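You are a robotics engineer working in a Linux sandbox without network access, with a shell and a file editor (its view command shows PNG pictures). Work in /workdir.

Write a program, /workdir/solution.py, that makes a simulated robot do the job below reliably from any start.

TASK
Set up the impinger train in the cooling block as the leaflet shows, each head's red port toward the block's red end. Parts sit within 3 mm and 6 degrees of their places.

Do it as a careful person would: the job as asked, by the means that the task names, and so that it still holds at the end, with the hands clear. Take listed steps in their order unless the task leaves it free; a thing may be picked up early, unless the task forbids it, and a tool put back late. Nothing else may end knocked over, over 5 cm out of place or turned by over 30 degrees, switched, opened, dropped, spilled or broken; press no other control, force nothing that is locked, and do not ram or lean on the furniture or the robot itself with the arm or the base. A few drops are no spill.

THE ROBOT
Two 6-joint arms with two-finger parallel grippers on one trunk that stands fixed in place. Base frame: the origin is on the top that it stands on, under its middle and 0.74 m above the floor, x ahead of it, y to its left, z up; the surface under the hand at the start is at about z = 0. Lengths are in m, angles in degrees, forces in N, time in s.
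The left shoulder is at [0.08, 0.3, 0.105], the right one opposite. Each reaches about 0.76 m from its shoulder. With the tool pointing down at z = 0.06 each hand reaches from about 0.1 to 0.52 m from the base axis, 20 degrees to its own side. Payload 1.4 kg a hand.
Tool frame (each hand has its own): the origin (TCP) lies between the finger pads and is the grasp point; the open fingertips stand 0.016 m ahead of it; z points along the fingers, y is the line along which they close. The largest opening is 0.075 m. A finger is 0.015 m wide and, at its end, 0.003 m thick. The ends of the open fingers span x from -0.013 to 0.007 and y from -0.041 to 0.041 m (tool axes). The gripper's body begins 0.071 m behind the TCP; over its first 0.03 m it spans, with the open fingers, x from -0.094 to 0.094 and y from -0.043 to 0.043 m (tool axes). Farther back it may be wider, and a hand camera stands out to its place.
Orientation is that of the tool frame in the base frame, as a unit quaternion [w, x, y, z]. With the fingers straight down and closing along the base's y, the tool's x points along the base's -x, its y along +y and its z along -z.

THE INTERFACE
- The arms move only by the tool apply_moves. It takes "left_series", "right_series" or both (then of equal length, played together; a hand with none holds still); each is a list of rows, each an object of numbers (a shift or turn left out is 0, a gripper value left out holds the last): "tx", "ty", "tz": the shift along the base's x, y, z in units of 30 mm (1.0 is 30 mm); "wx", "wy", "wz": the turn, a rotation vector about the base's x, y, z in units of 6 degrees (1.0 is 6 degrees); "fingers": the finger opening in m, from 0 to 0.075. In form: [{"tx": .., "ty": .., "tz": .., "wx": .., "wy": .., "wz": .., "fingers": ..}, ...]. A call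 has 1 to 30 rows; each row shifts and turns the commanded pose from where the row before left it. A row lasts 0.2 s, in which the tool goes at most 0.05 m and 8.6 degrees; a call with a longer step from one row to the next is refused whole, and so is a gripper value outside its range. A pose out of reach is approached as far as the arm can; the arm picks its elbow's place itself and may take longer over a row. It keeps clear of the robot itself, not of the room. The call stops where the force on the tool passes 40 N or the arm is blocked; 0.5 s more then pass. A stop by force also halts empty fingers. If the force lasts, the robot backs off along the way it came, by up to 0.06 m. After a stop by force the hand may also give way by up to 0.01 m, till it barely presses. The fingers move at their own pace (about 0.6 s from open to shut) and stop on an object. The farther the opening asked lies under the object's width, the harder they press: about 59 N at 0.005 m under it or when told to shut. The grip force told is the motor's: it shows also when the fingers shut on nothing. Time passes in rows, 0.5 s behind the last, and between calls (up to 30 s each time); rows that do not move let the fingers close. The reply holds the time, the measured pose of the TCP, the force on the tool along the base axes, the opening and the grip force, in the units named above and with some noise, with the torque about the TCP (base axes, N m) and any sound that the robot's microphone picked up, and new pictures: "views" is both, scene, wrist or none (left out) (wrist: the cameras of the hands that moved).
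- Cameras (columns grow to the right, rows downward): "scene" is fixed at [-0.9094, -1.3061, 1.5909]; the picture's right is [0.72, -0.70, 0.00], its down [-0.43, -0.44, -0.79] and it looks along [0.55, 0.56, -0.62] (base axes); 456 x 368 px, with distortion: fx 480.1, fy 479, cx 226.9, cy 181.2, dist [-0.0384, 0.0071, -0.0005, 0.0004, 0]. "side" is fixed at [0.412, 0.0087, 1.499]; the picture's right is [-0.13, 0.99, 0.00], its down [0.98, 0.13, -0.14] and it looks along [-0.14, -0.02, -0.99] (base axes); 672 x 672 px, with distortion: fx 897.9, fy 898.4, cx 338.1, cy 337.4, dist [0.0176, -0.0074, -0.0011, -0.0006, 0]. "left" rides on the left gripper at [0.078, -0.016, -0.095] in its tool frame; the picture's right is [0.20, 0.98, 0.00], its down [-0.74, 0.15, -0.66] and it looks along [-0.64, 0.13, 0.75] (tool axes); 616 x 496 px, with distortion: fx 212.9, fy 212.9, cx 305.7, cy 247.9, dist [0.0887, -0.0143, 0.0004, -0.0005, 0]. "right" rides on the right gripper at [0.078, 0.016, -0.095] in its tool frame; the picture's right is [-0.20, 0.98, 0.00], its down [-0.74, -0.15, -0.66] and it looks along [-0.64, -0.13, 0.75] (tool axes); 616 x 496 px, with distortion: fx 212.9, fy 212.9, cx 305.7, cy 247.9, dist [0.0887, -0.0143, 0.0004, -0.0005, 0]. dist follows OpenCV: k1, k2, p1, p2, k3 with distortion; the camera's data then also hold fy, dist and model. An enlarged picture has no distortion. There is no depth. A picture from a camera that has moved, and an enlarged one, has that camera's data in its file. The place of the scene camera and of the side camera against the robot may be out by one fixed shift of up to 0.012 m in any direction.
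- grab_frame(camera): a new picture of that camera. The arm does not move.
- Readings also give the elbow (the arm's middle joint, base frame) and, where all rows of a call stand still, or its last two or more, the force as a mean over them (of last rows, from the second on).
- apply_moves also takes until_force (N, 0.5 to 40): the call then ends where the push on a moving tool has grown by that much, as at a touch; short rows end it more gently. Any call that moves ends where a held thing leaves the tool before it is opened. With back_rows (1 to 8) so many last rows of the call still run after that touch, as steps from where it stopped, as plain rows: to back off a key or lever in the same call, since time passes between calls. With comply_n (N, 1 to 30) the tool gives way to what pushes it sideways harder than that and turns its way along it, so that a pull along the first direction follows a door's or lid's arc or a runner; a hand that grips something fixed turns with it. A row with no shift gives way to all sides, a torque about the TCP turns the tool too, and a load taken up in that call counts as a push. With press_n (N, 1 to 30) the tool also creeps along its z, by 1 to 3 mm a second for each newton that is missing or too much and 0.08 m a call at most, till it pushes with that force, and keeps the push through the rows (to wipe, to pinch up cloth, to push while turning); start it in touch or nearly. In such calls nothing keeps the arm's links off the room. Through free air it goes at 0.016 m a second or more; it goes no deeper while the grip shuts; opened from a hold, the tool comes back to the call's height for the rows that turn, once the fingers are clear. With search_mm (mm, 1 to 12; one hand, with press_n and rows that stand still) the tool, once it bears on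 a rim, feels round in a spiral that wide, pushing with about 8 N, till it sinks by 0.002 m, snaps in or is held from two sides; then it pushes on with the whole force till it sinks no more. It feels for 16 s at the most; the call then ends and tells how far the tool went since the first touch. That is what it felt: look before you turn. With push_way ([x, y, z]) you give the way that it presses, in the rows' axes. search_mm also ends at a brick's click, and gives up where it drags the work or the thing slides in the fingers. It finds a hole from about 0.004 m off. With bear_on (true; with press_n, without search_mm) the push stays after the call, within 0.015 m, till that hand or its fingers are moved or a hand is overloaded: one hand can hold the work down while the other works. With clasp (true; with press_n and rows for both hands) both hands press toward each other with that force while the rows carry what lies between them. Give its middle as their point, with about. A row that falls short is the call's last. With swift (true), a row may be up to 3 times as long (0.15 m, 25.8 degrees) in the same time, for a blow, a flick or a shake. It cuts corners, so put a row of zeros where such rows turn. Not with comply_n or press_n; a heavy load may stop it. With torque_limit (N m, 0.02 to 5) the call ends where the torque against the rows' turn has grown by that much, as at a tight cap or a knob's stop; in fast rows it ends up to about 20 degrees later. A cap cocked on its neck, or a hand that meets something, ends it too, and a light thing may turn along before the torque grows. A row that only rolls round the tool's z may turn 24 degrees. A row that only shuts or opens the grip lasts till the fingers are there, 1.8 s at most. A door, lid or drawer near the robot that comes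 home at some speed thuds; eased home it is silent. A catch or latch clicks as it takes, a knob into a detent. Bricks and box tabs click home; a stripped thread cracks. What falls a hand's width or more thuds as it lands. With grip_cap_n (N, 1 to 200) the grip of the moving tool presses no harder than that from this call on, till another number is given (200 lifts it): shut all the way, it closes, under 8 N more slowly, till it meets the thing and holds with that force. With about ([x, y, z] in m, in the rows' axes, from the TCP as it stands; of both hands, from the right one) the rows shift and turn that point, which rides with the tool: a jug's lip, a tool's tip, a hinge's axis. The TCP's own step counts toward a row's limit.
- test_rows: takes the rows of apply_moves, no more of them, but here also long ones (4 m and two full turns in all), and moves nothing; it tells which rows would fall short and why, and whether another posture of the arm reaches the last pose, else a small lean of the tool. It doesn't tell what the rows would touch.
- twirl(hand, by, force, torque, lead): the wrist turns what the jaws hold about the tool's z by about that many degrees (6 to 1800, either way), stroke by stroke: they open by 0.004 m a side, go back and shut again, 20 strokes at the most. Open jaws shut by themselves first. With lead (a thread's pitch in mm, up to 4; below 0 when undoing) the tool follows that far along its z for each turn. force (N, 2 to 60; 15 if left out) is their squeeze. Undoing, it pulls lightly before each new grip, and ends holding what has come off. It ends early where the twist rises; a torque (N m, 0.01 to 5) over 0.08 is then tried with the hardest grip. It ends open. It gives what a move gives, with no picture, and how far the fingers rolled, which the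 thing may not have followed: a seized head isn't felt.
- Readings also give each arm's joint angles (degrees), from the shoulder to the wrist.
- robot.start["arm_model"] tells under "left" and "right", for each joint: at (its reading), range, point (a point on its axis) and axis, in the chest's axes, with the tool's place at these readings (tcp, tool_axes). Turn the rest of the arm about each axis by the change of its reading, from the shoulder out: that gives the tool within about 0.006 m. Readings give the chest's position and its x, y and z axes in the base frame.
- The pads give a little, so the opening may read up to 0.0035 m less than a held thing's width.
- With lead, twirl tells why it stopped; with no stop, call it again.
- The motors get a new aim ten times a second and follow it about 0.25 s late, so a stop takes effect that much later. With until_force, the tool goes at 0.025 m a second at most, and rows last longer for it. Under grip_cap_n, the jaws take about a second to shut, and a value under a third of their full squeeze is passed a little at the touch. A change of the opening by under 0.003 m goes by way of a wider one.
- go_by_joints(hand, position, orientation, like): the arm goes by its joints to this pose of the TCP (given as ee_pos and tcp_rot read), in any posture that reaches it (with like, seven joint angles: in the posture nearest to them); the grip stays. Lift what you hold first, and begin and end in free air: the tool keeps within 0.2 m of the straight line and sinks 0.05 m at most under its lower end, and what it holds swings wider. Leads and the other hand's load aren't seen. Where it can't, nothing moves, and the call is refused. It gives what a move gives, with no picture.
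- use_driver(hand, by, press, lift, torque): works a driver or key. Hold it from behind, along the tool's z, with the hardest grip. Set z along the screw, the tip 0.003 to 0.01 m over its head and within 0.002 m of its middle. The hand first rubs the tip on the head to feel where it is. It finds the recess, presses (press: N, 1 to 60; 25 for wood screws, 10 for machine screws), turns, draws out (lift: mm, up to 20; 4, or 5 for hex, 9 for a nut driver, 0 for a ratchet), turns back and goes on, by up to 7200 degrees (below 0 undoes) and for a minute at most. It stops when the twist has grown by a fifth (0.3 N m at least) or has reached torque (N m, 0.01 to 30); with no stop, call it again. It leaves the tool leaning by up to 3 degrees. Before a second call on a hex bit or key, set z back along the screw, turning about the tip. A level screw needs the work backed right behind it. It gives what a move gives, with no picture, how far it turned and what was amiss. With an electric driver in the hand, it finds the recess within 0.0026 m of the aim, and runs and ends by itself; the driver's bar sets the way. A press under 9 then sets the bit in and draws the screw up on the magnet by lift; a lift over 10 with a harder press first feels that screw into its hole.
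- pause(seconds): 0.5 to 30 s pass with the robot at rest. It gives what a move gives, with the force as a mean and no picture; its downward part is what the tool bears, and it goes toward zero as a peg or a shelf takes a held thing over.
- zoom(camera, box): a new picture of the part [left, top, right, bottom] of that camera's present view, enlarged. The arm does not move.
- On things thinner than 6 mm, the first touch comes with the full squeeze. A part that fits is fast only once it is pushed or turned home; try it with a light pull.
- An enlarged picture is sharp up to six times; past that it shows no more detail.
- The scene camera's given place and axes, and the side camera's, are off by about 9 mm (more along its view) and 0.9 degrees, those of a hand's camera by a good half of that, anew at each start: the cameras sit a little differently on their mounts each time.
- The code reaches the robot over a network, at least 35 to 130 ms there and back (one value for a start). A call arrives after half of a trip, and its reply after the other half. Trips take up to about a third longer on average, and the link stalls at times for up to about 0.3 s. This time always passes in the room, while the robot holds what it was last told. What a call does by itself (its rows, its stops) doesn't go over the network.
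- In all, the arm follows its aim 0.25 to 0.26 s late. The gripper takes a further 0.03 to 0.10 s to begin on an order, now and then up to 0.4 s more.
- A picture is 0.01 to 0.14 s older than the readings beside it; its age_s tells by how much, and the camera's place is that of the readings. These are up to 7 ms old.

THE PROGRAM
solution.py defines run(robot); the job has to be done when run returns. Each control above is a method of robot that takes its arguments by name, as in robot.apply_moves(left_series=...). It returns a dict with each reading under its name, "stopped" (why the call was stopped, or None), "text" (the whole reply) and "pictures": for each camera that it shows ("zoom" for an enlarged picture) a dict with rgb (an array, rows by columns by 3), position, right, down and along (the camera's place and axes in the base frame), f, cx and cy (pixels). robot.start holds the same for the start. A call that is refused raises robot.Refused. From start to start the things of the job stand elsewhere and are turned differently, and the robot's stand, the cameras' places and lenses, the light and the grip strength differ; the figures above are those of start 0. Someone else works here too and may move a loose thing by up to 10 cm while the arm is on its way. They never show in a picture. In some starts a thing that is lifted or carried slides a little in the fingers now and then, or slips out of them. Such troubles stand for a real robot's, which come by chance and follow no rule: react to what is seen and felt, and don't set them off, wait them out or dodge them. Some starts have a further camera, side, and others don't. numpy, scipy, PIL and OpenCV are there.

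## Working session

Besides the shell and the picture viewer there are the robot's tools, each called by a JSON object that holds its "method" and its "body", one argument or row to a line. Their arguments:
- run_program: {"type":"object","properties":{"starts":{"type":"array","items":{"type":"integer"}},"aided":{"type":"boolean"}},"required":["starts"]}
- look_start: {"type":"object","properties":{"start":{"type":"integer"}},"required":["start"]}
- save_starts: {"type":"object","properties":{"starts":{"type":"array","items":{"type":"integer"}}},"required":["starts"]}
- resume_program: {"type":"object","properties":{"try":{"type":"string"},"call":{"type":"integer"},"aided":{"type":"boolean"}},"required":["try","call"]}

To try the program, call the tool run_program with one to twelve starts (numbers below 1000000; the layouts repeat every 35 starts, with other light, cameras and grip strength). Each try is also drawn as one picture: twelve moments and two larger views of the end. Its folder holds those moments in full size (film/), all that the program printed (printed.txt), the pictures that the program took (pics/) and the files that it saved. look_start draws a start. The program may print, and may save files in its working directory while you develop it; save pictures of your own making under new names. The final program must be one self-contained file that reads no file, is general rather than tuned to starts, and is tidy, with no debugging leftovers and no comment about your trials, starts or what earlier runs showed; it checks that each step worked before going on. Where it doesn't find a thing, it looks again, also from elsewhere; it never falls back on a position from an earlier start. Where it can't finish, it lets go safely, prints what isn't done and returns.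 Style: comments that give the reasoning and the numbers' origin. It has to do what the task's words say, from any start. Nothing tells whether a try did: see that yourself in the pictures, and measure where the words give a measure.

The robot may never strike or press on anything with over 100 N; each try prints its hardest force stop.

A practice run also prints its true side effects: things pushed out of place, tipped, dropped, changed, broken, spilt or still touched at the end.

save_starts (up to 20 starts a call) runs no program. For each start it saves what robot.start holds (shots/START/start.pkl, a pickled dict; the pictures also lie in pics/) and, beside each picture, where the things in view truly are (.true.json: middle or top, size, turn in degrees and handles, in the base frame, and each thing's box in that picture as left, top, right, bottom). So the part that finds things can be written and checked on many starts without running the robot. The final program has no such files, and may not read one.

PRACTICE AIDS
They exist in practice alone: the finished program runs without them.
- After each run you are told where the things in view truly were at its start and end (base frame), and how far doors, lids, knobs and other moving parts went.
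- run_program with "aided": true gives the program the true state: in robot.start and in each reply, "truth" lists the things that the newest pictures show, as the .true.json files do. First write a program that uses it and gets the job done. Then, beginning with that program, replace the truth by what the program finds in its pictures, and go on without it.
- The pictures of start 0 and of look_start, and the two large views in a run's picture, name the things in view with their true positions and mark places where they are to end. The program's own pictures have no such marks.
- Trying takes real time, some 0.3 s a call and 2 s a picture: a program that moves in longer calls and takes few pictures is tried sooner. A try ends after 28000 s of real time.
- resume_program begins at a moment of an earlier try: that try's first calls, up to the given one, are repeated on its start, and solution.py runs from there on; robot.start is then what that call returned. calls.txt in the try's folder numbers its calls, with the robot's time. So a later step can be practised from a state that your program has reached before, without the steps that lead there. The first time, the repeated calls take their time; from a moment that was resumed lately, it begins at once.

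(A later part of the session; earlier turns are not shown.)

{"method": "run_program", "body": {
  "starts": [50,51,52,53,56,58,59,63,65,67,68,40]
}}

```text
start 50: the program ran to its end; ended at 1051 s after 736 calls; force stops 0; side effects: none; picture: runs/024_start50/film.png
truly, at the start (base frame, m): impinger bottle middle [0.348, 0.017, 0.053], turned -109.0 degrees; impinger bottle middle [0.245, 0.17, 0.053], turned 46.0 degrees; impinger bottle middle [0.395, 0.11, 0.053], turned -84.0 degrees; impinger bottle middle [0.184, -0.111, 0.053], turned 112.0 degrees; impinger head middle [0.396, -0.372, 0.024], turned 38.0 degrees; impinger head middle [0.181, -0.294, 0.017], turned 84.0 degrees; impinger head middle [0.185, -0.498, 0.018], turned 99.0 degrees; impinger head middle [0.319, -0.141, 0.018], turned -10.0 degrees; bridge tube middle [0.44, -0.105, 0.024], turned 116.0 degrees; bridge tube middle [0.166, -0.02, 0.024], turned -174.0 degrees; bridge tube middle [0.413, -0.518, 0.024], turned -73.0 degrees; inlet nozzle middle [0.325, -0.033, 0.008], turned -107.0 degrees; outlet nipple middle [0.178, -0.189, 0.021], turned -51.0 degrees; head stand middle [0.335, -0.43, 0.048], turned 0.0 degrees; display board middle [0.367, 0.425, 0.007], turned -90.0 degrees; battery cell middle [0.283, 0.435, 0.016], turned 90.0 degrees
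truly, at the end (base frame, m): impinger bottle middle [0.375, -0.055, 0.059], turned -121.0 degrees; impinger bottle middle [0.375, -0.125, 0.059], turned 32.0 degrees; impinger bottle middle [0.375, -0.195, 0.059], turned -87.0 degrees; impinger bottle middle [0.375, -0.265, 0.059], turned 100.0 degrees; impinger head middle [0.375, -0.125, 0.079], turned -90.0 degrees; impinger head middle [0.375, -0.055, 0.079], turned -91.0 degrees; impinger head middle [0.375, -0.195, 0.079], turned -90.0 degrees; impinger head middle [0.375, -0.265, 0.079], turned -90.0 degrees; bridge tube middle [0.375, -0.089, 0.144], turned 91.0 degrees; bridge tube middle [0.375, -0.159, 0.144], turned 90.0 degrees; bridge tube middle [0.375, -0.23, 0.144], turned -90.0 degrees; inlet nozzle middle [0.375, -0.045, 0.141], turned 95.0 degrees; outlet nipple middle [0.375, -0.276, 0.141], turned 18.0 degrees; battery cell middle [0.247, 0.435, 0.016], turned -90.0 degrees; cell block middle [0.265, 0.435, 0.011], turned -90.0 degrees; battery cell middle [0.283, 0.435, 0.016], turned 90.0 degrees
The impinger train is set up.

start 51: the program ran to its end; ended at 1004 s after 704 calls; force stops 0; side effects: none; picture: runs/024_start51/film.png
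truly, at the start (base frame, m): impinger bottle middle [0.187, -0.13, 0.053], turned 160.0 degrees; impinger bottle middle [0.413, 0.058, 0.053], turned 121.0 degrees; impinger bottle middle [0.107, 0.057, 0.053], turned 34.0 degrees; impinger bottle middle [0.386, 0.13, 0.053], turned 118.0 degrees; impinger head middle [0.221, -0.392, 0.018], turned -54.0 degrees; impinger head middle [0.479, -0.356, 0.018], turned 173.0 degrees; impinger head middle [0.316, -0.333, 0.018], turned -6.0 degrees; impinger head middle [0.502, 0.025, 0.049], turned 13.0 degrees; bridge tube middle [0.315, 0.191, 0.024], turned -57.0 degrees; bridge tube middle [0.154, -0.031, 0.024], turned 93.0 degrees; bridge tube middle [0.278, 0.083, 0.024], turned -91.0 degrees; inlet nozzle middle [0.301, -0.52, 0.021], turned 148.0 degrees; outlet nipple middle [0.164, -0.185, 0.021], turned -142.0 degrees; head stand middle [0.335, -0.43, 0.048], turned 0.0 degrees; display board middle [0.367, 0.425, 0.007], turned -90.0 degrees; battery cell middle [0.283, 0.435, 0.016], turned 90.0 degrees
truly, at the end (base frame, m): impinger bottle middle [0.375, -0.055, 0.059], turned 153.0 degrees; impinger bottle middle [0.375, -0.125, 0.059], turned 114.0 degrees; impinger bottle middle [0.375, -0.195, 0.059], turned -50.0 degrees; impinger bottle middle [0.375, -0.265, 0.059], turned 133.0 degrees; impinger head middle [0.375, -0.056, 0.079], turned -89.0 degrees; impinger head middle [0.376, -0.125, 0.079], turned -89.0 degrees; impinger head middle [0.375, -0.265, 0.079], turned -90.0 degrees; impinger head middle [0.376, -0.195, 0.079], turned -90.0 degrees; bridge tube middle [0.375, -0.23, 0.144], turned -91.0 degrees; bridge tube middle [0.375, -0.09, 0.144], turned 91.0 degrees; bridge tube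 middle [0.376, -0.161, 0.144], turned -90.0 degrees; inlet nozzle middle [0.374, -0.045, 0.141], turned -137.0 degrees; outlet nipple middle [0.375, -0.275, 0.141], turned -73.0 degrees; battery cell middle [0.247, 0.435, 0.016], turned -90.0 degrees; head stand middle [0.335, -0.43, 0.048], turned 0.0 degrees; battery cell middle [0.283, 0.435, 0.016], turned 90.0 degrees
The impinger train is set up.

start 52: the program ran to its end; ended at 1239 s after 760 calls; force stops 0; side effects: none; picture: runs/024_start52/film.png
truly, at the start (base frame, m): impinger bottle middle [0.307, 0.422, 0.053], turned -106.0 degrees; impinger bottle middle [0.087, 0.147, 0.053], turned -21.0 degrees; impinger bottle middle [0.424, 0.414, 0.053], turned -63.0 degrees; impinger bottle middle [0.362, 0.387, 0.053], turned 173.0 degrees; impinger head middle [0.151, 0.084, 0.018], turned 96.0 degrees; impinger head middle [0.219, -0.266, 0.018], turned 81.0 degrees; impinger head middle [0.408, -0.21, 0.018], turned -84.0 degrees; impinger head middle [0.425, 0.146, 0.018], turned 12.0 degrees; bridge tube middle [0.458, -0.002, 0.024], turned 151.0 degrees; bridge tube middle [0.104, -0.151, 0.024], turned -38.0 degrees; bridge tube middle [0.304, 0.086, 0.024], turned 16.0 degrees; inlet nozzle middle [0.476, 0.054, 0.021], turned -86.0 degrees; outlet nipple middle [0.309, 0.005, 0.021], turned 141.0 degrees; head stand middle [0.394, -0.16, 0.048], turned -8.0 degrees; leaflet middle [0.611, 0.162, 0.133], turned -88.0 degrees; fittings block middle [0.25, 0.09, 0.01], turned -90.0 degrees
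truly, at the end (base frame, m): impinger bottle middle [0.375, 0.195, 0.059], turned -130.0 degrees; impinger bottle middle [0.375, 0.125, 0.059], turned -10.0 degrees; impinger bottle middle [0.375, 0.055, 0.059], turned -143.0 degrees; impinger bottle middle [0.375, -0.015, 0.059], turned 30.0 degrees; impinger head middle [0.374, 0.125, 0.079], turned -91.0 degrees; impinger head middle [0.375, 0.194, 0.079], turned -90.0 degrees; impinger head middle [0.375, 0.056, 0.079], turned -88.0 degrees; impinger head middle [0.375, -0.015, 0.079], turned -90.0 degrees; bridge tube middle [0.375, 0.16, 0.144], turned 89.0 degrees; bridge tube middle [0.375, 0.09, 0.144], turned -89.0 degrees; bridge tube middle [0.375, 0.021, 0.144], turned 90.0 degrees; inlet nozzle middle [0.375, 0.205, 0.141], turned -75.0 degrees; outlet nipple middle [0.375, -0.025, 0.141], turned -144.0 degrees; battery cell middle [0.247, 0.685, 0.016], turned -90.0 degrees; battery cell middle [0.283, 0.685, 0.016], turned 90.0 degrees; cell block middle [0.265, 0.685, 0.011], turned -90.0 degrees
The impinger train is set up.

start 53: the program ran to its end; ended at 1115 s after 757 calls; force stops 0; side effects: none; picture: runs/024_start53/film.png
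truly, at the start (base frame, m): impinger bottle middle [0.254, 0.137, 0.053], turned -91.0 degrees; impinger bottle middle [0.157, 0.029, 0.053], turned 174.0 degrees; impinger bottle middle [0.401, 0.074, 0.053], turned 132.0 degrees; impinger bottle middle [0.312, 0.266, 0.053], turned -115.0 degrees; impinger head middle [0.453, -0.515, 0.018], turned -6.0 degrees; impinger head middle [0.338, -0.189, 0.056], turned 0.0 degrees; impinger head middle [0.21, -0.371, 0.018], turned -49.0 degrees; impinger head middle [0.162, -0.464, 0.018], turned 44.0 degrees; bridge tube middle [0.154, -0.34, 0.024], turned -71.0 degrees; bridge tube middle [0.495, -0.369, 0.024], turned -176.0 degrees; bridge tube middle [0.297, 0.069, 0.024], turned 45.0 degrees; inlet nozzle middle [0.324, -0.188, 0.008], turned 114.0 degrees; outlet nipple middle [0.114, -0.12, 0.021], turned 156.0 degrees; head stand middle [0.342, -0.433, 0.048], turned 2.0 degrees; display board middle [0.367, 0.425, 0.007], turned -90.0 degrees; battery cell middle [0.283, 0.435, 0.016], turned 90.0 degrees
truly, at the end (base frame, m): impinger bottle middle [0.375, -0.125, 0.059], turned -109.0 degrees; impinger bottle middle [0.375, -0.055, 0.059], turned 158.0 degrees; impinger bottle middle [0.375, -0.195, 0.059], turned 159.0 degrees; impinger bottle middle [0.375, -0.265, 0.059], turned -117.0 degrees; impinger head middle [0.376, -0.265, 0.079], turned -90.0 degrees; impinger head middle [0.375, -0.055, 0.079], turned -90.0 degrees; impinger head middle [0.376, -0.195, 0.079], turned -90.0 degrees; impinger head middle [0.375, -0.124, 0.079], turned -90.0 degrees; bridge tube middle [0.376, -0.231, 0.144], turned -90.0 degrees; bridge tube middle [0.375, -0.16, 0.144], turned -89.0 degrees; bridge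 tube middle [0.375, -0.089, 0.144], turned 90.0 degrees; inlet nozzle middle [0.375, -0.044, 0.141], turned 130.0 degrees; outlet nipple middle [0.376, -0.275, 0.141], turned -162.0 degrees; battery cell middle [0.247, 0.435, 0.016], turned -90.0 degrees; battery cell middle [0.283, 0.435, 0.016], turned 90.0 degrees; cell block middle [0.265, 0.435, 0.011], turned -90.0 degrees
The impinger train is set up.

start 56: the program ran to its end; ended at 1096 s after 748 calls; force stops 0; side effects: none; picture: runs/024_start56/film.png
truly, at the start (base frame, m): impinger bottle middle [0.441, 0.392, 0.053], turned 14.0 degrees; impinger bottle middle [0.232, 0.228, 0.053], turned 45.0 degrees; impinger bottle middle [0.063, 0.088, 0.053], turned -166.0 degrees; impinger bottle middle [0.453, 0.18, 0.053], turned -48.0 degrees; impinger head middle [0.189, -0.098, 0.018], turned -168.0 degrees; impinger head middle [0.359, -0.181, 0.018], turned 82.0 degrees; impinger head middle [0.503, -0.262, 0.018], turned 95.0 degrees; impinger head middle [0.188, -0.342, 0.018], turned -1.0 degrees; bridge tube middle [0.263, 0.311, 0.024], turned 166.0 degrees; bridge tube middle [0.462, 0.088, 0.024], turned 156.0 degrees; bridge tube middle [0.327, 0.244, 0.024], turned -104.0 degrees; inlet nozzle middle [0.289, -0.197, 0.021], turned 148.0 degrees; outlet nipple middle [0.215, -0.017, 0.008], turned 86.0 degrees; head stand middle [0.346, -0.305, 0.048], turned -4.0 degrees; display board middle [0.367, 0.575, 0.007], turned -90.0 degrees; battery cell middle [0.283, 0.585, 0.016], turned 90.0 degrees
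truly, at the end (base frame, m): impinger bottle middle [0.375, 0.095, 0.059], turned -73.0 degrees; impinger bottle middle [0.375, 0.025, 0.059], turned 33.0 degrees; impinger bottle middle [0.375, -0.045, 0.059], turned 147.0 degrees; impinger bottle middle [0.375, -0.115, 0.059], turned -80.0 degrees; impinger head middle [0.375, 0.095, 0.079], turned -90.0 degrees; impinger head middle [0.375, -0.115, 0.079], turned -89.0 degrees; impinger head middle [0.375, -0.045, 0.079], turned -90.0 degrees; impinger head middle [0.375, 0.025, 0.079], turned -90.0 degrees; bridge tube middle [0.375, -0.079, 0.144], turned 91.0 degrees; bridge tube middle [0.375, 0.06, 0.144], turned 90.0 degrees; bridge tube middle [0.375, -0.01, 0.144], turned 89.0 degrees; inlet nozzle middle [0.376, 0.105, 0.141], turned 105.0 degrees; outlet nipple middle [0.375, -0.125, 0.141], turned -32.0 degrees; battery cell middle [0.247, 0.585, 0.016], turned -90.0 degrees; battery cell middle [0.283, 0.585, 0.016], turned 90.0 degrees; cell block middle [0.265, 0.585, 0.011], turned -90.0 degrees
The impinger train is set up.

start 58: the program ran to its end; ended at 1259 s after 780 calls; force stops 0; side effects: none; picture: runs/024_start58/film.png
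truly, at the start (base frame, m): impinger bottle middle [0.377, 0.215, 0.053], turned 58.0 degrees; impinger bottle middle [0.148, 0.137, 0.053], turned 111.0 degrees; impinger bottle middle [0.418, 0.151, 0.053], turned -95.0 degrees; impinger bottle middle [0.347, 0.102, 0.053], turned 5.0 degrees; impinger head middle [0.323, -0.287, 0.018], turned -123.0 degrees; impinger head middle [0.175, -0.197, 0.031], turned -112.0 degrees; impinger head middle [0.285, -0.474, 0.018], turned -98.0 degrees; impinger head middle [0.441, -0.112, 0.018], turned -18.0 degrees; bridge tube middle [0.291, 0.297, 0.024], turned 160.0 degrees; bridge tube middle [0.5, -0.319, 0.024], turned -172.0 degrees; bridge tube middle [0.328, -0.05, 0.024], turned 109.0 degrees; inlet nozzle middle [0.288, 0.116, 0.021], turned 87.0 degrees; outlet nipple middle [0.224, 0.126, 0.021], turned -160.0 degrees; head stand middle [0.335, -0.38, 0.048], turned 0.0 degrees; display board middle [0.367, 0.475, 0.007], turned -90.0 degrees; battery cell middle [0.283, 0.485, 0.016], turned 90.0 degrees
truly, at the end (base frame, m): impinger bottle middle [0.375, -0.075, 0.059], turned -11.0 degrees; impinger bottle middle [0.375, -0.005, 0.059], turned 75.0 degrees; impinger bottle middle [0.375, -0.145, 0.059], turned -134.0 degrees; impinger bottle middle [0.375, -0.215, 0.059], turned 18.0 degrees; impinger head middle [0.375, -0.004, 0.079], turned -89.0 degrees; impinger head middle [0.375, -0.214, 0.079], turned -90.0 degrees; impinger head middle [0.375, -0.144, 0.079], turned -89.0 degrees; impinger head middle [0.376, -0.075, 0.079], turned -91.0 degrees; bridge tube middle [0.375, -0.039, 0.144], turned 91.0 degrees; bridge tube middle [0.375, -0.11, 0.144], turned -90.0 degrees; bridge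 tube middle [0.375, -0.18, 0.144], turned -90.0 degrees; inlet nozzle middle [0.375, 0.006, 0.141], turned 79.0 degrees; outlet nipple middle [0.375, -0.225, 0.141], turned -110.0 degrees; battery cell middle [0.247, 0.485, 0.016], turned -90.0 degrees; battery cell middle [0.283, 0.485, 0.016], turned 90.0 degrees; cell block middle [0.265, 0.485, 0.011], turned -90.0 degrees
The impinger train is set up.

start 59: the program ran to its end; ended at 1158 s after 750 calls; force stops 0; side effects: none; picture: runs/024_start59/film.png
truly, at the start (base frame, m): impinger bottle middle [0.404, 0.263, 0.053], turned -5.0 degrees; impinger bottle middle [0.112, 0.158, 0.053], turned -97.0 degrees; impinger bottle middle [0.131, 0.39, 0.053], turned 50.0 degrees; impinger bottle middle [0.414, 0.325, 0.053], turned 117.0 degrees; impinger head middle [0.522, -0.208, 0.018], turned 86.0 degrees; impinger head middle [0.154, 0.035, 0.018], turned -43.0 degrees; impinger head middle [0.464, 0.118, 0.013], turned -91.0 degrees; impinger head middle [0.341, -0.257, 0.024], turned -158.0 degrees; bridge tube middle [0.459, -0.077, 0.024], turned -113.0 degrees; bridge tube middle [0.297, 0.236, 0.024], turned 102.0 degrees; bridge tube middle [0.313, 0.024, 0.024], turned -164.0 degrees; inlet nozzle middle [0.301, -0.111, 0.021], turned -76.0 degrees; outlet nipple middle [0.342, 0.509, 0.021], turned -117.0 degrees; head stand middle [0.359, -0.205, 0.048], turned 12.0 degrees; leaflet middle [0.579, 0.2, 0.133], turned -96.0 degrees; fittings block middle [0.25, 0.09, 0.01], turned -90.0 degrees
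truly, at the end (base frame, m): impinger bottle middle [0.375, 0.195, 0.059], turned -42.0 degrees; impinger bottle middle [0.375, 0.125, 0.059], turned -98.0 degrees; impinger bottle middle [0.375, 0.055, 0.059], turned -66.0 degrees; impinger bottle middle [0.375, -0.015, 0.059], turned 142.0 degrees; impinger head middle [0.375, 0.054, 0.079], turned -90.0 degrees; impinger head middle [0.376, 0.125, 0.079], turned -90.0 degrees; impinger head middle [0.375, 0.194, 0.079], turned -90.0 degrees; impinger head middle [0.375, -0.015, 0.079], turned -90.0 degrees; bridge tube middle [0.375, 0.019, 0.144], turned -91.0 degrees; bridge tube middle [0.376, 0.16, 0.144], turned 90.0 degrees; bridge tube middle [0.375, 0.089, 0.144], turned -90.0 degrees; inlet nozzle middle [0.375, 0.205, 0.141], turned -96.0 degrees; outlet nipple middle [0.375, -0.026, 0.141], turned -155.0 degrees; battery cell middle [0.247, 0.685, 0.016], turned -90.0 degrees; battery cell middle [0.283, 0.685, 0.016], turned 90.0 degrees; cell block middle [0.265, 0.685, 0.011], turned -90.0 degrees
The impinger train is set up.

start 63: the program ran to its end; ended at 1049 s after 730 calls; force stops 0; side effects: none; picture: runs/024_start63/film.png
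truly, at the start (base frame, m): impinger bottle middle [0.235, 0.395, 0.053], turned -25.0 degrees; impinger bottle middle [0.221, 0.228, 0.053], turned 156.0 degrees; impinger bottle middle [0.468, 0.309, 0.053], turned -82.0 degrees; impinger bottle middle [0.526, 0.319, 0.053], turned -159.0 degrees; impinger head middle [0.345, -0.399, 0.012], turned -150.0 degrees; impinger head middle [0.537, -0.006, 0.045], turned 120.0 degrees; impinger head middle [0.485, -0.075, 0.018], turned -60.0 degrees; impinger head middle [0.475, 0.022, 0.031], turned -59.0 degrees; bridge tube middle [0.134, -0.174, 0.024], turned -171.0 degrees; bridge tube middle [0.145, 0.028, 0.024], turned 35.0 degrees; bridge tube middle [0.467, -0.228, 0.024], turned 127.0 degrees; inlet nozzle middle [0.301, -0.004, 0.021], turned 97.0 degrees; outlet nipple middle [0.324, 0.218, 0.021], turned -170.0 degrees; head stand middle [0.404, -0.321, 0.048], turned -6.0 degrees; display board middle [0.367, 0.575, 0.007], turned -90.0 degrees; battery cell middle [0.283, 0.585, 0.016], turned 90.0 degrees
truly, at the end (base frame, m): impinger bottle middle [0.375, 0.095, 0.059], turned -96.0 degrees; impinger bottle middle [0.375, 0.025, 0.059], turned 112.0 degrees; impinger bottle middle [0.375, -0.045, 0.059], turned -103.0 degrees; impinger bottle middle [0.375, -0.115, 0.059], turned -163.0 degrees; impinger head middle [0.376, -0.115, 0.079], turned -89.0 degrees; impinger head middle [0.375, 0.095, 0.079], turned -90.0 degrees; impinger head middle [0.375, 0.026, 0.079], turned -91.0 degrees; impinger head middle [0.376, -0.045, 0.079], turned -90.0 degrees; bridge tube middle [0.375, -0.01, 0.144], turned -90.0 degrees; bridge tube middle [0.375, 0.061, 0.144], turned 91.0 degrees; bridge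 tube middle [0.376, -0.08, 0.144], turned -90.0 degrees; inlet nozzle middle [0.375, 0.106, 0.141], turned 94.0 degrees; outlet nipple middle [0.376, -0.125, 0.141], turned -158.0 degrees; battery cell middle [0.247, 0.585, 0.016], turned -90.0 degrees; battery cell middle [0.283, 0.585, 0.016], turned 90.0 degrees; cell block middle [0.265, 0.585, 0.011], turned -90.0 degrees
The impinger train is set up.

start 65: the program ran to its end; ended at 1288 s after 827 calls; force stops 0; side effects: none; picture: runs/024_start65/film.png
truly, at the start (base frame, m): impinger bottle middle [0.231, 0.16, 0.053], turned 135.0 degrees; impinger bottle middle [0.273, 0.091, 0.053], turned -136.0 degrees; impinger bottle middle [0.455, 0.163, 0.053], turned -126.0 degrees; impinger bottle middle [0.485, -0.044, 0.053], turned 49.0 degrees; impinger head middle [0.306, -0.223, 0.018], turned -2.0 degrees; impinger head middle [0.377, -0.418, 0.018], turned 101.0 degrees; impinger head middle [0.133, -0.554, 0.018], turned 41.0 degrees; impinger head middle [0.452, -0.268, 0.018], turned -13.0 degrees; bridge tube middle [0.429, 0.037, 0.024], turned 72.0 degrees; bridge tube middle [0.118, 0.002, 0.024], turned 88.0 degrees; bridge tube middle [0.44, -0.337, 0.024], turned 165.0 degrees; inlet nozzle middle [0.141, -0.245, 0.021], turned 111.0 degrees; outlet nipple middle [0.117, -0.085, 0.021], turned -30.0 degrees; display board middle [0.367, 0.375, 0.007], turned -90.0 degrees; air pump middle [0.445, 0.425, 0.022], turned 0.0 degrees; battery cell middle [0.283, 0.385, 0.016], turned 90.0 degrees
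truly, at the end (base frame, m): impinger bottle middle [0.375, -0.175, 0.059], turned 97.0 degrees; impinger bottle middle [0.375, -0.105, 0.059], turned 156.0 degrees; impinger bottle middle [0.375, -0.245, 0.059], turned 149.0 degrees; impinger bottle middle [0.375, -0.315, 0.059], turned 98.0 degrees; impinger head middle [0.376, -0.245, 0.079], turned -89.0 degrees; impinger head middle [0.375, -0.104, 0.079], turned -90.0 degrees; impinger head middle [0.376, -0.175, 0.079], turned -91.0 degrees; impinger head middle [0.375, -0.315, 0.079], turned -91.0 degrees; bridge tube middle [0.376, -0.28, 0.144], turned 90.0 degrees; bridge tube middle [0.376, -0.139, 0.144], turned 91.0 degrees; bridge tube middle [0.375, -0.21, 0.144], turned -90.0 degrees; inlet nozzle middle [0.375, -0.094, 0.141], turned 160.0 degrees; outlet nipple middle [0.376, -0.326, 0.141], turned 123.0 degrees; head stand middle [0.243, -0.497, 0.048], turned 10.0 degrees; battery cell middle [0.247, 0.385, 0.016], turned -90.0 degrees; battery cell middle [0.283, 0.385, 0.016], turned 90.0 degrees
The impinger train is set up.

start 67: the program ran to its end; ended at 1321 s after 866 calls; force stops 0; side effects: none; picture: runs/024_start67/film.png
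truly, at the start (base frame, m): impinger bottle middle [0.178, 0.087, 0.053], turned -111.0 degrees; impinger bottle middle [0.299, 0.061, 0.053], turned -178.0 degrees; impinger bottle middle [0.101, 0.015, 0.053], turned -155.0 degrees; impinger bottle middle [0.477, 0.163, 0.053], turned 48.0 degrees; impinger head middle [0.387, -0.523, 0.018], turned 47.0 degrees; impinger head middle [0.469, -0.443, 0.018], turned 104.0 degrees; impinger head middle [0.427, -0.191, 0.018], turned 167.0 degrees; impinger head middle [0.534, -0.619, 0.018], turned 22.0 degrees; bridge tube middle [0.467, -0.128, 0.024], turned 130.0 degrees; bridge tube middle [0.241, -0.179, 0.027], turned -140.0 degrees; bridge tube middle [0.159, -0.303, 0.024], turned 48.0 degrees; inlet nozzle middle [0.487, -0.25, 0.021], turned 143.0 degrees; outlet nipple middle [0.349, 0.058, 0.021], turned -77.0 degrees; display board middle [0.367, 0.375, 0.007], turned -90.0 degrees; air pump middle [0.445, 0.425, 0.022], turned 0.0 degrees; battery cell middle [0.283, 0.385, 0.016], turned 90.0 degrees
truly, at the end (base frame, m): impinger bottle middle [0.375, -0.175, 0.059], turned 156.0 degrees; impinger bottle middle [0.375, -0.105, 0.059], turned -177.0 degrees; impinger bottle middle [0.375, -0.245, 0.059], turned 134.0 degrees; impinger bottle middle [0.375, -0.315, 0.059], turned -65.0 degrees; impinger head middle [0.375, -0.175, 0.079], turned -92.0 degrees; impinger head middle [0.376, -0.245, 0.079], turned -90.0 degrees; impinger head middle [0.375, -0.105, 0.079], turned -89.0 degrees; impinger head middle [0.376, -0.315, 0.079], turned -91.0 degrees; bridge tube middle [0.375, -0.21, 0.144], turned 91.0 degrees; bridge tube middle [0.375, -0.141, 0.144], turned -90.0 degrees; bridge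 tube middle [0.376, -0.28, 0.144], turned 90.0 degrees; inlet nozzle middle [0.375, -0.095, 0.141], turned -83.0 degrees; outlet nipple middle [0.376, -0.325, 0.141], turned 152.0 degrees; battery cell middle [0.247, 0.385, 0.016], turned -90.0 degrees; battery cell middle [0.283, 0.385, 0.016], turned 90.0 degrees; cell block middle [0.265, 0.385, 0.011], turned -90.0 degrees
The impinger train is set up.

start 68: the program ran to its end; ended at 1301 s after 847 calls; force stops 0; side effects: none; picture: runs/024_start68/film.png
truly, at the start (base frame, m): impinger bottle middle [0.152, -0.095, 0.053], turned -135.0 degrees; impinger bottle middle [0.273, 0.062, 0.053], turned -35.0 degrees; impinger bottle middle [0.423, 0.068, 0.053], turned -52.0 degrees; impinger bottle middle [0.443, -0.243, 0.053], turned 159.0 degrees; impinger head middle [0.468, -0.054, 0.024], turned -86.0 degrees; impinger head middle [0.153, -0.398, 0.018], turned 139.0 degrees; impinger head middle [0.323, -0.291, 0.033], turned -108.0 degrees; impinger head middle [0.327, -0.279, 0.031], turned -10.0 degrees; bridge tube middle [0.32, -0.191, 0.024], turned -117.0 degrees; bridge tube middle [0.079, -0.066, 0.024], turned 38.0 degrees; bridge tube middle [0.311, -0.013, 0.024], turned 84.0 degrees; inlet nozzle middle [0.514, -0.498, 0.021], turned -133.0 degrees; outlet nipple middle [0.298, -0.056, 0.008], turned -99.0 degrees; display board middle [0.367, 0.425, 0.007], turned -90.0 degrees; head stand middle [0.305, -0.461, 0.048], turned -3.0 degrees; battery cell middle [0.283, 0.435, 0.016], turned 90.0 degrees
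truly, at the end (base frame, m): impinger bottle middle [0.375, -0.055, 0.059], turned -156.0 degrees; impinger bottle middle [0.375, -0.125, 0.059], turned -108.0 degrees; impinger bottle middle [0.375, -0.195, 0.059], turned -53.0 degrees; impinger bottle middle [0.375, -0.265, 0.059], turned 139.0 degrees; impinger head middle [0.375, -0.055, 0.079], turned -91.0 degrees; impinger head middle [0.375, -0.195, 0.079], turned -88.0 degrees; impinger head middle [0.375, -0.125, 0.079], turned -89.0 degrees; impinger head middle [0.375, -0.265, 0.079], turned -93.0 degrees; bridge tube middle [0.375, -0.23, 0.144], turned -90.0 degrees; bridge tube middle [0.375, -0.16, 0.144], turned -90.0 degrees; bridge tube middle [0.375, -0.089, 0.144], turned 89.0 degrees; inlet nozzle middle [0.375, -0.044, 0.141], turned -77.0 degrees; outlet nipple middle [0.374, -0.275, 0.141], turned 24.0 degrees; head stand middle [0.305, -0.461, 0.048], turned -3.0 degrees; battery cell middle [0.247, 0.435, 0.016], turned -90.0 degrees; battery cell middle [0.283, 0.435, 0.016], turned 90.0 degrees
The impinger train is set up.

start 40: the program ran to its end; ended at 1141 s after 765 calls; force stops 0; side effects: none; picture: runs/024_start40/film.png
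truly, at the start (base frame, m): impinger bottle middle [0.429, 0.018, 0.053], turned -9.0 degrees; impinger bottle middle [0.31, -0.113, 0.053], turned 84.0 degrees; impinger bottle middle [0.315, 0.051, 0.053], turned 53.0 degrees; impinger bottle middle [0.321, -0.198, 0.053], turned 65.0 degrees; impinger head middle [0.427, -0.213, 0.018], turned 15.0 degrees; impinger head middle [0.506, -0.469, 0.018], turned 7.0 degrees; impinger head middle [0.182, -0.33, 0.016], turned 113.0 degrees; impinger head middle [0.488, -0.333, 0.018], turned -60.0 degrees; bridge tube middle [0.147, 0.07, 0.024], turned 156.0 degrees; bridge tube middle [0.168, -0.247, 0.024], turned -37.0 degrees; bridge tube middle [0.145, -0.471, 0.024], turned -58.0 degrees; inlet nozzle middle [0.311, -0.255, 0.021], turned -65.0 degrees; outlet nipple middle [0.19, -0.15, 0.021], turned -159.0 degrees; display board middle [0.367, 0.375, 0.007], turned -90.0 degrees; air pump middle [0.445, 0.425, 0.022], turned 0.0 degrees; battery cell middle [0.283, 0.385, 0.016], turned 90.0 degrees
truly, at the end (base frame, m): impinger bottle middle [0.375, -0.175, 0.059], turned -8.0 degrees; impinger bottle middle [0.375, -0.105, 0.059], turned 62.0 degrees; impinger bottle middle [0.375, -0.245, 0.059], turned 17.0 degrees; impinger bottle middle [0.375, -0.315, 0.059], turned 49.0 degrees; impinger head middle [0.375, -0.105, 0.079], turned -90.0 degrees; impinger head middle [0.375, -0.315, 0.079], turned -91.0 degrees; impinger head middle [0.375, -0.175, 0.079], turned -91.0 degrees; impinger head middle [0.376, -0.245, 0.079], turned -90.0 degrees; bridge tube middle [0.375, -0.14, 0.144], turned 90.0 degrees; bridge tube middle [0.376, -0.28, 0.144], turned 90.0 degrees; bridge tube middle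 [0.376, -0.21, 0.144], turned 91.0 degrees; inlet nozzle middle [0.375, -0.094, 0.141], turned 56.0 degrees; outlet nipple middle [0.376, -0.326, 0.141], turned 156.0 degrees; head stand middle [0.335, -0.48, 0.048], turned 0.0 degrees; battery cell middle [0.247, 0.385, 0.016], turned -90.0 degrees; battery cell middle [0.283, 0.385, 0.016], turned 90.0 degrees
The impinger train is set up.
```

```bash
cd /workdir; for d in runs/024_*; do echo "== $d $(tail -1 $d/note.txt)"; grep "TROUBLE\|LOST\|CRASH" $d/note.txt | cut -c14-130 | head -12; done; grep -h bearings runs/024_*/note.txt | cut -c14-100 | head -20
```

```text
== runs/024_start40 1141 1831 128 c765 END
== runs/024_start50 1051 1708 114 c736 END
== runs/024_start51 1004 1644 105 c704 END
 c390 TROUBLE the head lies otherwise than it seemed
 c393 TROUBLE the head lies otherwise than it seemed
 c399 TROUBLE the head was not where it had been
 c595 TROUBLE the nozzle does not sit properly
== runs/024_start52 1239 1869 121 c760 END
 c630 TROUBLE the bridge lies otherwise than it seemed
 c643 TROUBLE the bridge has slid in the fingers
== runs/024_start53 1115 1729 126 c757 END
 c125 TROUBLE the head was not where it had been
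 c143 TROUBLE the head lies otherwise than it seemed
== runs/024_start56 1096 1741 109 c748 END
 c253 TROUBLE the head lies otherwise than it seemed
== runs/024_start58 1259 1871 128 c780 END
== runs/024_start59 1158 1806 138 c750 END
 c470 TROUBLE the head was not where it had been
== runs/024_start63 1049 1725  98 c730 END
 c470 TROUBLE the head has slid in the fingers
== runs/024_start65 1288 2016 140 c827 END
== runs/024_start67 1321 2004 120 c866 END
 c660 TROUBLE the bridge lies otherwise than it seemed
 c742 TROUBLE the nozzle does not sit properly
== runs/024_start68 1300 2023 148 c847 END
 c254 TROUBLE the head lies otherwise than it seemed
 c714 TROUBLE the nozzle does not sit properly
 c769 TROUBLE there is no place to put the nipple down
 c793 TROUBLE the nipple has slid in the fingers
 c795 TROUBLE the nipple has slid in the fingers
 c110   bearings 1.35 [ 1.76 -0.57  1.03 -0.34 -0.33 -0.11] #79
 c672   bearings 1.07 [ 1.32  0.36  0.43  0.32 -0.08  0.04] #268
 c388   bearings 0.94 [ 3.33  2.36  1.46  0.22 -0.39 -0.18] #167
 c395   bearings 0.84 [4.18 0.56 2.69 0.11 0.11 0.29] #172
 c480   bearings 1.11 [ 2.95  1.95  1.55  0.51 -0.21  0.56] #200
 c699   bearings 1.06 [ 2.87 -0.81  0.03  0.19  0.14 -0.23] #274
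 c462   bearings 1.08 [ 3.28  0.15  2.09  0.04 -0.34 -0.26] #190
 c342   bearings 1.09 [ 1.1   1.51 -3.42  0.33  0.13 -0.  ] #222
 c645   bearings 1.09 [ 2.03  1.   -2.22  0.09 -0.78 -0.72] #315
 c634   bearings 1.21 [ 2.07 -0.28  1.04  0.12 -0.27  0.24] #249
 c124   bearings 1.47 [ 2.46 -1.67  1.72 -0.2  -0.02 -0.43] #79
 c490   bearings 1.11 [ 3.09  1.92  2.36  1.   -0.63  0.1 ] #203
 c648   bearings 0.95 [ 1.77 -1.11  0.5   0.2  -0.2   0.12] #259
```

```bash
cd /workdir; ls; ls src exp; wc -l src/*.py; cat build.sh mk.sh; cat exp/dev.py exp/e6.py
```

```text
build.sh
exp
mk.sh
nc.sh
nt.sh
pics
res.sh
runs
shots
solution.py
src
start0
tmp
exp:
base.py
calib.py
dev.py
e1.py
e2.py
e3.py
e4.py
e5.py
e6.py
e7.py
e8.py
models.py

src:
10_geom.py
20_shape.py
30_things.py
35_body.py
40_fit.py
45_search.py
50_arm.py
55_room.py
60_bench.py
70_plan.py
80_job.py
   184 src/10_geom.py
   240 src/20_shape.py
   223 src/30_things.py
    69 src/35_body.py
   216 src/40_fit.py
   170 src/45_search.py
   182 src/50_arm.py
   141 src/55_room.py
   428 src/60_bench.py
   321 src/70_plan.py
   464 src/80_job.py
  2638 total
# usage: build.sh exp/eN.py
(echo "import os; os.environ['OPENBLAS_NUM_THREADS']='1'"; cat src/*.py exp/dev.py $1) > solution.py; sh mk.sh; python3 -c "import solution"
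cat src/*.py exp/dev.py > tmp/lib.py

import pickle,time,json,glob,sys,os
np.set_printoptions(precision=2,suppress=True,linewidth=170)
U6=np.r_[[MM]*3,[DEG]*3]
def mont(ims,cols):
    h=max(i.shape[0] for i in ims);w=max(i.shape[1] for i in ims)
    o=np.zeros(((len(ims)+cols-1)//cols*h,cols*w,3),np.uint8)
    for k,i in enumerate(ims): o[k//cols*h:k//cols*h+i.shape[0],k%cols*w:k%cols*w+i.shape[1]]=i
    return o
def mkview(p): 
    T=pose(np.array([p['right'],p['down'],p['along']]).T,p['position']); u,_,vt=np.linalg.svd(T[:3,:3]); T[:3,:3]=u@vt
    return View(p['rgb'],p['f'],[p['cx'],p['cy']],T)
def overlay(view,bodies,size=None,crop=None,others=(),text=None,balls=False):
    lo,hi=np.zeros(2),view.size*1.
    if crop is not None:
        uv=view.project(np.concatenate([b.corners for b in crop])); uv=np.clip(uv,0,view.size); c=(uv.min(0)+uv.max(0))/2; h=(uv.max(0)-uv.min(0)).max()*.58+4; lo,hi=c-h,c+h
    k=1 if size is None else size/(hi-lo).max()
    im=cv2.warpAffine(view.level(0),np.array([[k,0,-lo[0]*k],[0,k,-lo[1]*k]]),tuple(int(x+.5) for x in (hi-lo)*k),flags=cv2.INTER_CUBIC)[:,:,::-1].copy()
    for b in bodies:
        e=Edges(b,view,list(bodies)+list(others),.001)
        if e.count:
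            for p,a in zip((e.pixels-lo)*k,e.agreement()): cv2.circle(im,tuple(int(x*16) for x in p),12,(0,255,0) if a>.4 else (255,0,255),-1,cv2.LINE_AA,4)
    if balls:
        g=np.stack(np.meshgrid(np.arange(0,im.shape[1],2),np.arange(0,im.shape[0],2)),-1)
        m=view.blocked(view.eye+3*view.rays(g.reshape(-1,2)/k+lo)).reshape(g.shape[:2]).astype('u1')
        cv2.drawContours(im,[c*2 for c in cv2.findContours(m,cv2.RETR_LIST,cv2.CHAIN_APPROX_NONE)[0]],-1,(0,255,255))
    if text: cv2.putText(im,text,(3,14),0,.45,(0,0,0),3); cv2.putText(im,text,(3,14),0,.45,(0,255,255),1)
    return im
def undist(p):
    K=np.array([[p['f'],0,p['cx']],[0,p['fy'],p['cy']],[0,0,1]]); K2=K.copy(); K2[1,1]=p['f']
    return mkview({**p,'rgb':cv2.undistort(p['rgb'],K,np.array(p['dist']),None,K2)})
DEV=dict(n=0,robot=None,t0=time.time(),dir='.',t=0,keep=True)
def NOTE(*a):
    with open(DEV['dir']+'/note.txt','a') as f:
        print('%4.0f %4.0f %3.0f c%d'%(DEV['t'],time.time()-DEV['t0'],time.process_time(),DEV.get('calls',0)),*[('%.2f'%x if isinstance(x,float) else x) for x in a],file=f)
KINDS={k.name:k for k in globals().values() if isinstance(k,Kind)}
def pack(bodies): return [(b.kind.name,b.pose) for b in bodies]
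def unpack(L): return [Body(KINDS[k],T) for k,T in L]
def SHOW(view,bodies,text='',others=()):
    DEV['n']+=1; n=DEV['n']; d=DEV['dir']+'/v'; os.makedirs(d,exist_ok=True)
    if not hasattr(view,'saved'): view.saved=n; cv2.imwrite(f'{d}/{n}.png',view.level(0)[:,:,::-1],[cv2.IMWRITE_PNG_COMPRESSION,1])
    pickle.dump(dict(pic=view.saved,f=view.f,centre=view.centre,pose=view.pose,screens=view.screens.astype('f4'),cam=view.camera.name,bodies=pack(bodies),others=pack([o for o in others if o not in bodies]),text=text),open(f'{d}/{n}.pkl','wb'))
    return f'#{n}'
def load(run,n):
    d=glob.glob(f'/workdir/runs/{run}')[0]+'/v'; m=pickle.load(open(f'{d}/{n}.pkl','rb'))
    v=View(cv2.imread(f"{d}/{m['pic']}.png")[:,:,::-1].copy(),m['f'],m['centre'],m['pose']); v.screens=m['screens'].astype(float); v.name=m['cam']
    return v,unpack(m['bodies']),unpack(m['others']),m['text']
def watchdog(seconds):
    import threading,traceback
    main=threading.current_thread().ident
    def bite():
        print('WATCHDOG'); traceback.print_stack(sys._current_frames()[main],file=sys.stdout); sys.stdout.flush(); os._exit(1)
    t=threading.Timer(seconds,bite); t.daemon=True; t.start()
class OutOfTime(BaseException): pass
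class Spy:
    """logs every call; ends the run cleanly when real time is up"""
    def __init__(s,robot,limit): s.r=robot; s.start=robot.start; s.Refused=robot.Refused; s.limit=limit; s.f=open('moves.pkl','wb'); watchdog(limit+120); cv2.setNumThreads(1)
    def __getattr__(s,name):
        def call(**kw):
            if time.time()-DEV['t0']>s.limit: raise OutOfTime()
            r=getattr(s.r,name)(**kw); DEV['t']=r.get('t',DEV['t']); DEV['calls']=DEV.get('calls',0)+1; DEV['last']=r
            pickle.dump((name,kw,{k:v for k,v in r.items() if k!='pictures'}),s.f); s.f.flush()
            return r
        return call
def SAVE(job):
    b=job.bench
    with open(DEV['dir']+'/states.pkl','ab') as f:
        pickle.dump(dict(call=DEV.get('calls',0),things=pack(b.things),train=[b.things.index(t) for t in job.train],arms=[(a.slip,a.chain.foot-a.told.foot,a.mount,a.load and b.things.index(a.load),a.grip,a.reading,a.opening) for a in b.arms],cams={c.name:c.place for c in b.cameras},unknown=[(u.shape.low,u.shape.high) for u in b.unknown]),f)
def records(path):
    out=[]
    with open(glob.glob(path)[0],'rb') as f:
        try:
            while True: out.append(pickle.load(f))
        except (EOFError,pickle.UnpicklingError): return out
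def restore(job,st):
    b=job.bench; b.things=unpack(st['things']); b.block=next(t for t in b.things if t.kind is BLOCK)
    for a,(slip,shift,mount,load,grip,reading,opening) in zip(b.arms,st['arms']):
        a.correct(slip,shift); a.mount=mount; a.load=b.things[load] if load else None; a.grip=grip; a.reading=reading; a.opening=opening; a.width=opening+.002
    b.cameras=[c for c in b.cameras if c.name in st['cams']]
    for c in b.cameras: c.place=st['cams'][c.name]
    b.unknown=[slab(*u) for u in st['unknown']]
    job.planner=Planner(b); job.train=job.planner.train; job.train[:]=[b.things[i] for i in st['train']]
real_run=run
def run(robot):
    try: real_run(Spy(robot,LIMIT))
    except OutOfTime: print('out of time')
    except Exception:
        import traceback; NOTE('CRASH',traceback.format_exc()); print(traceback.format_exc()[-400:])
    NOTE('END')
LIMIT=3300
```

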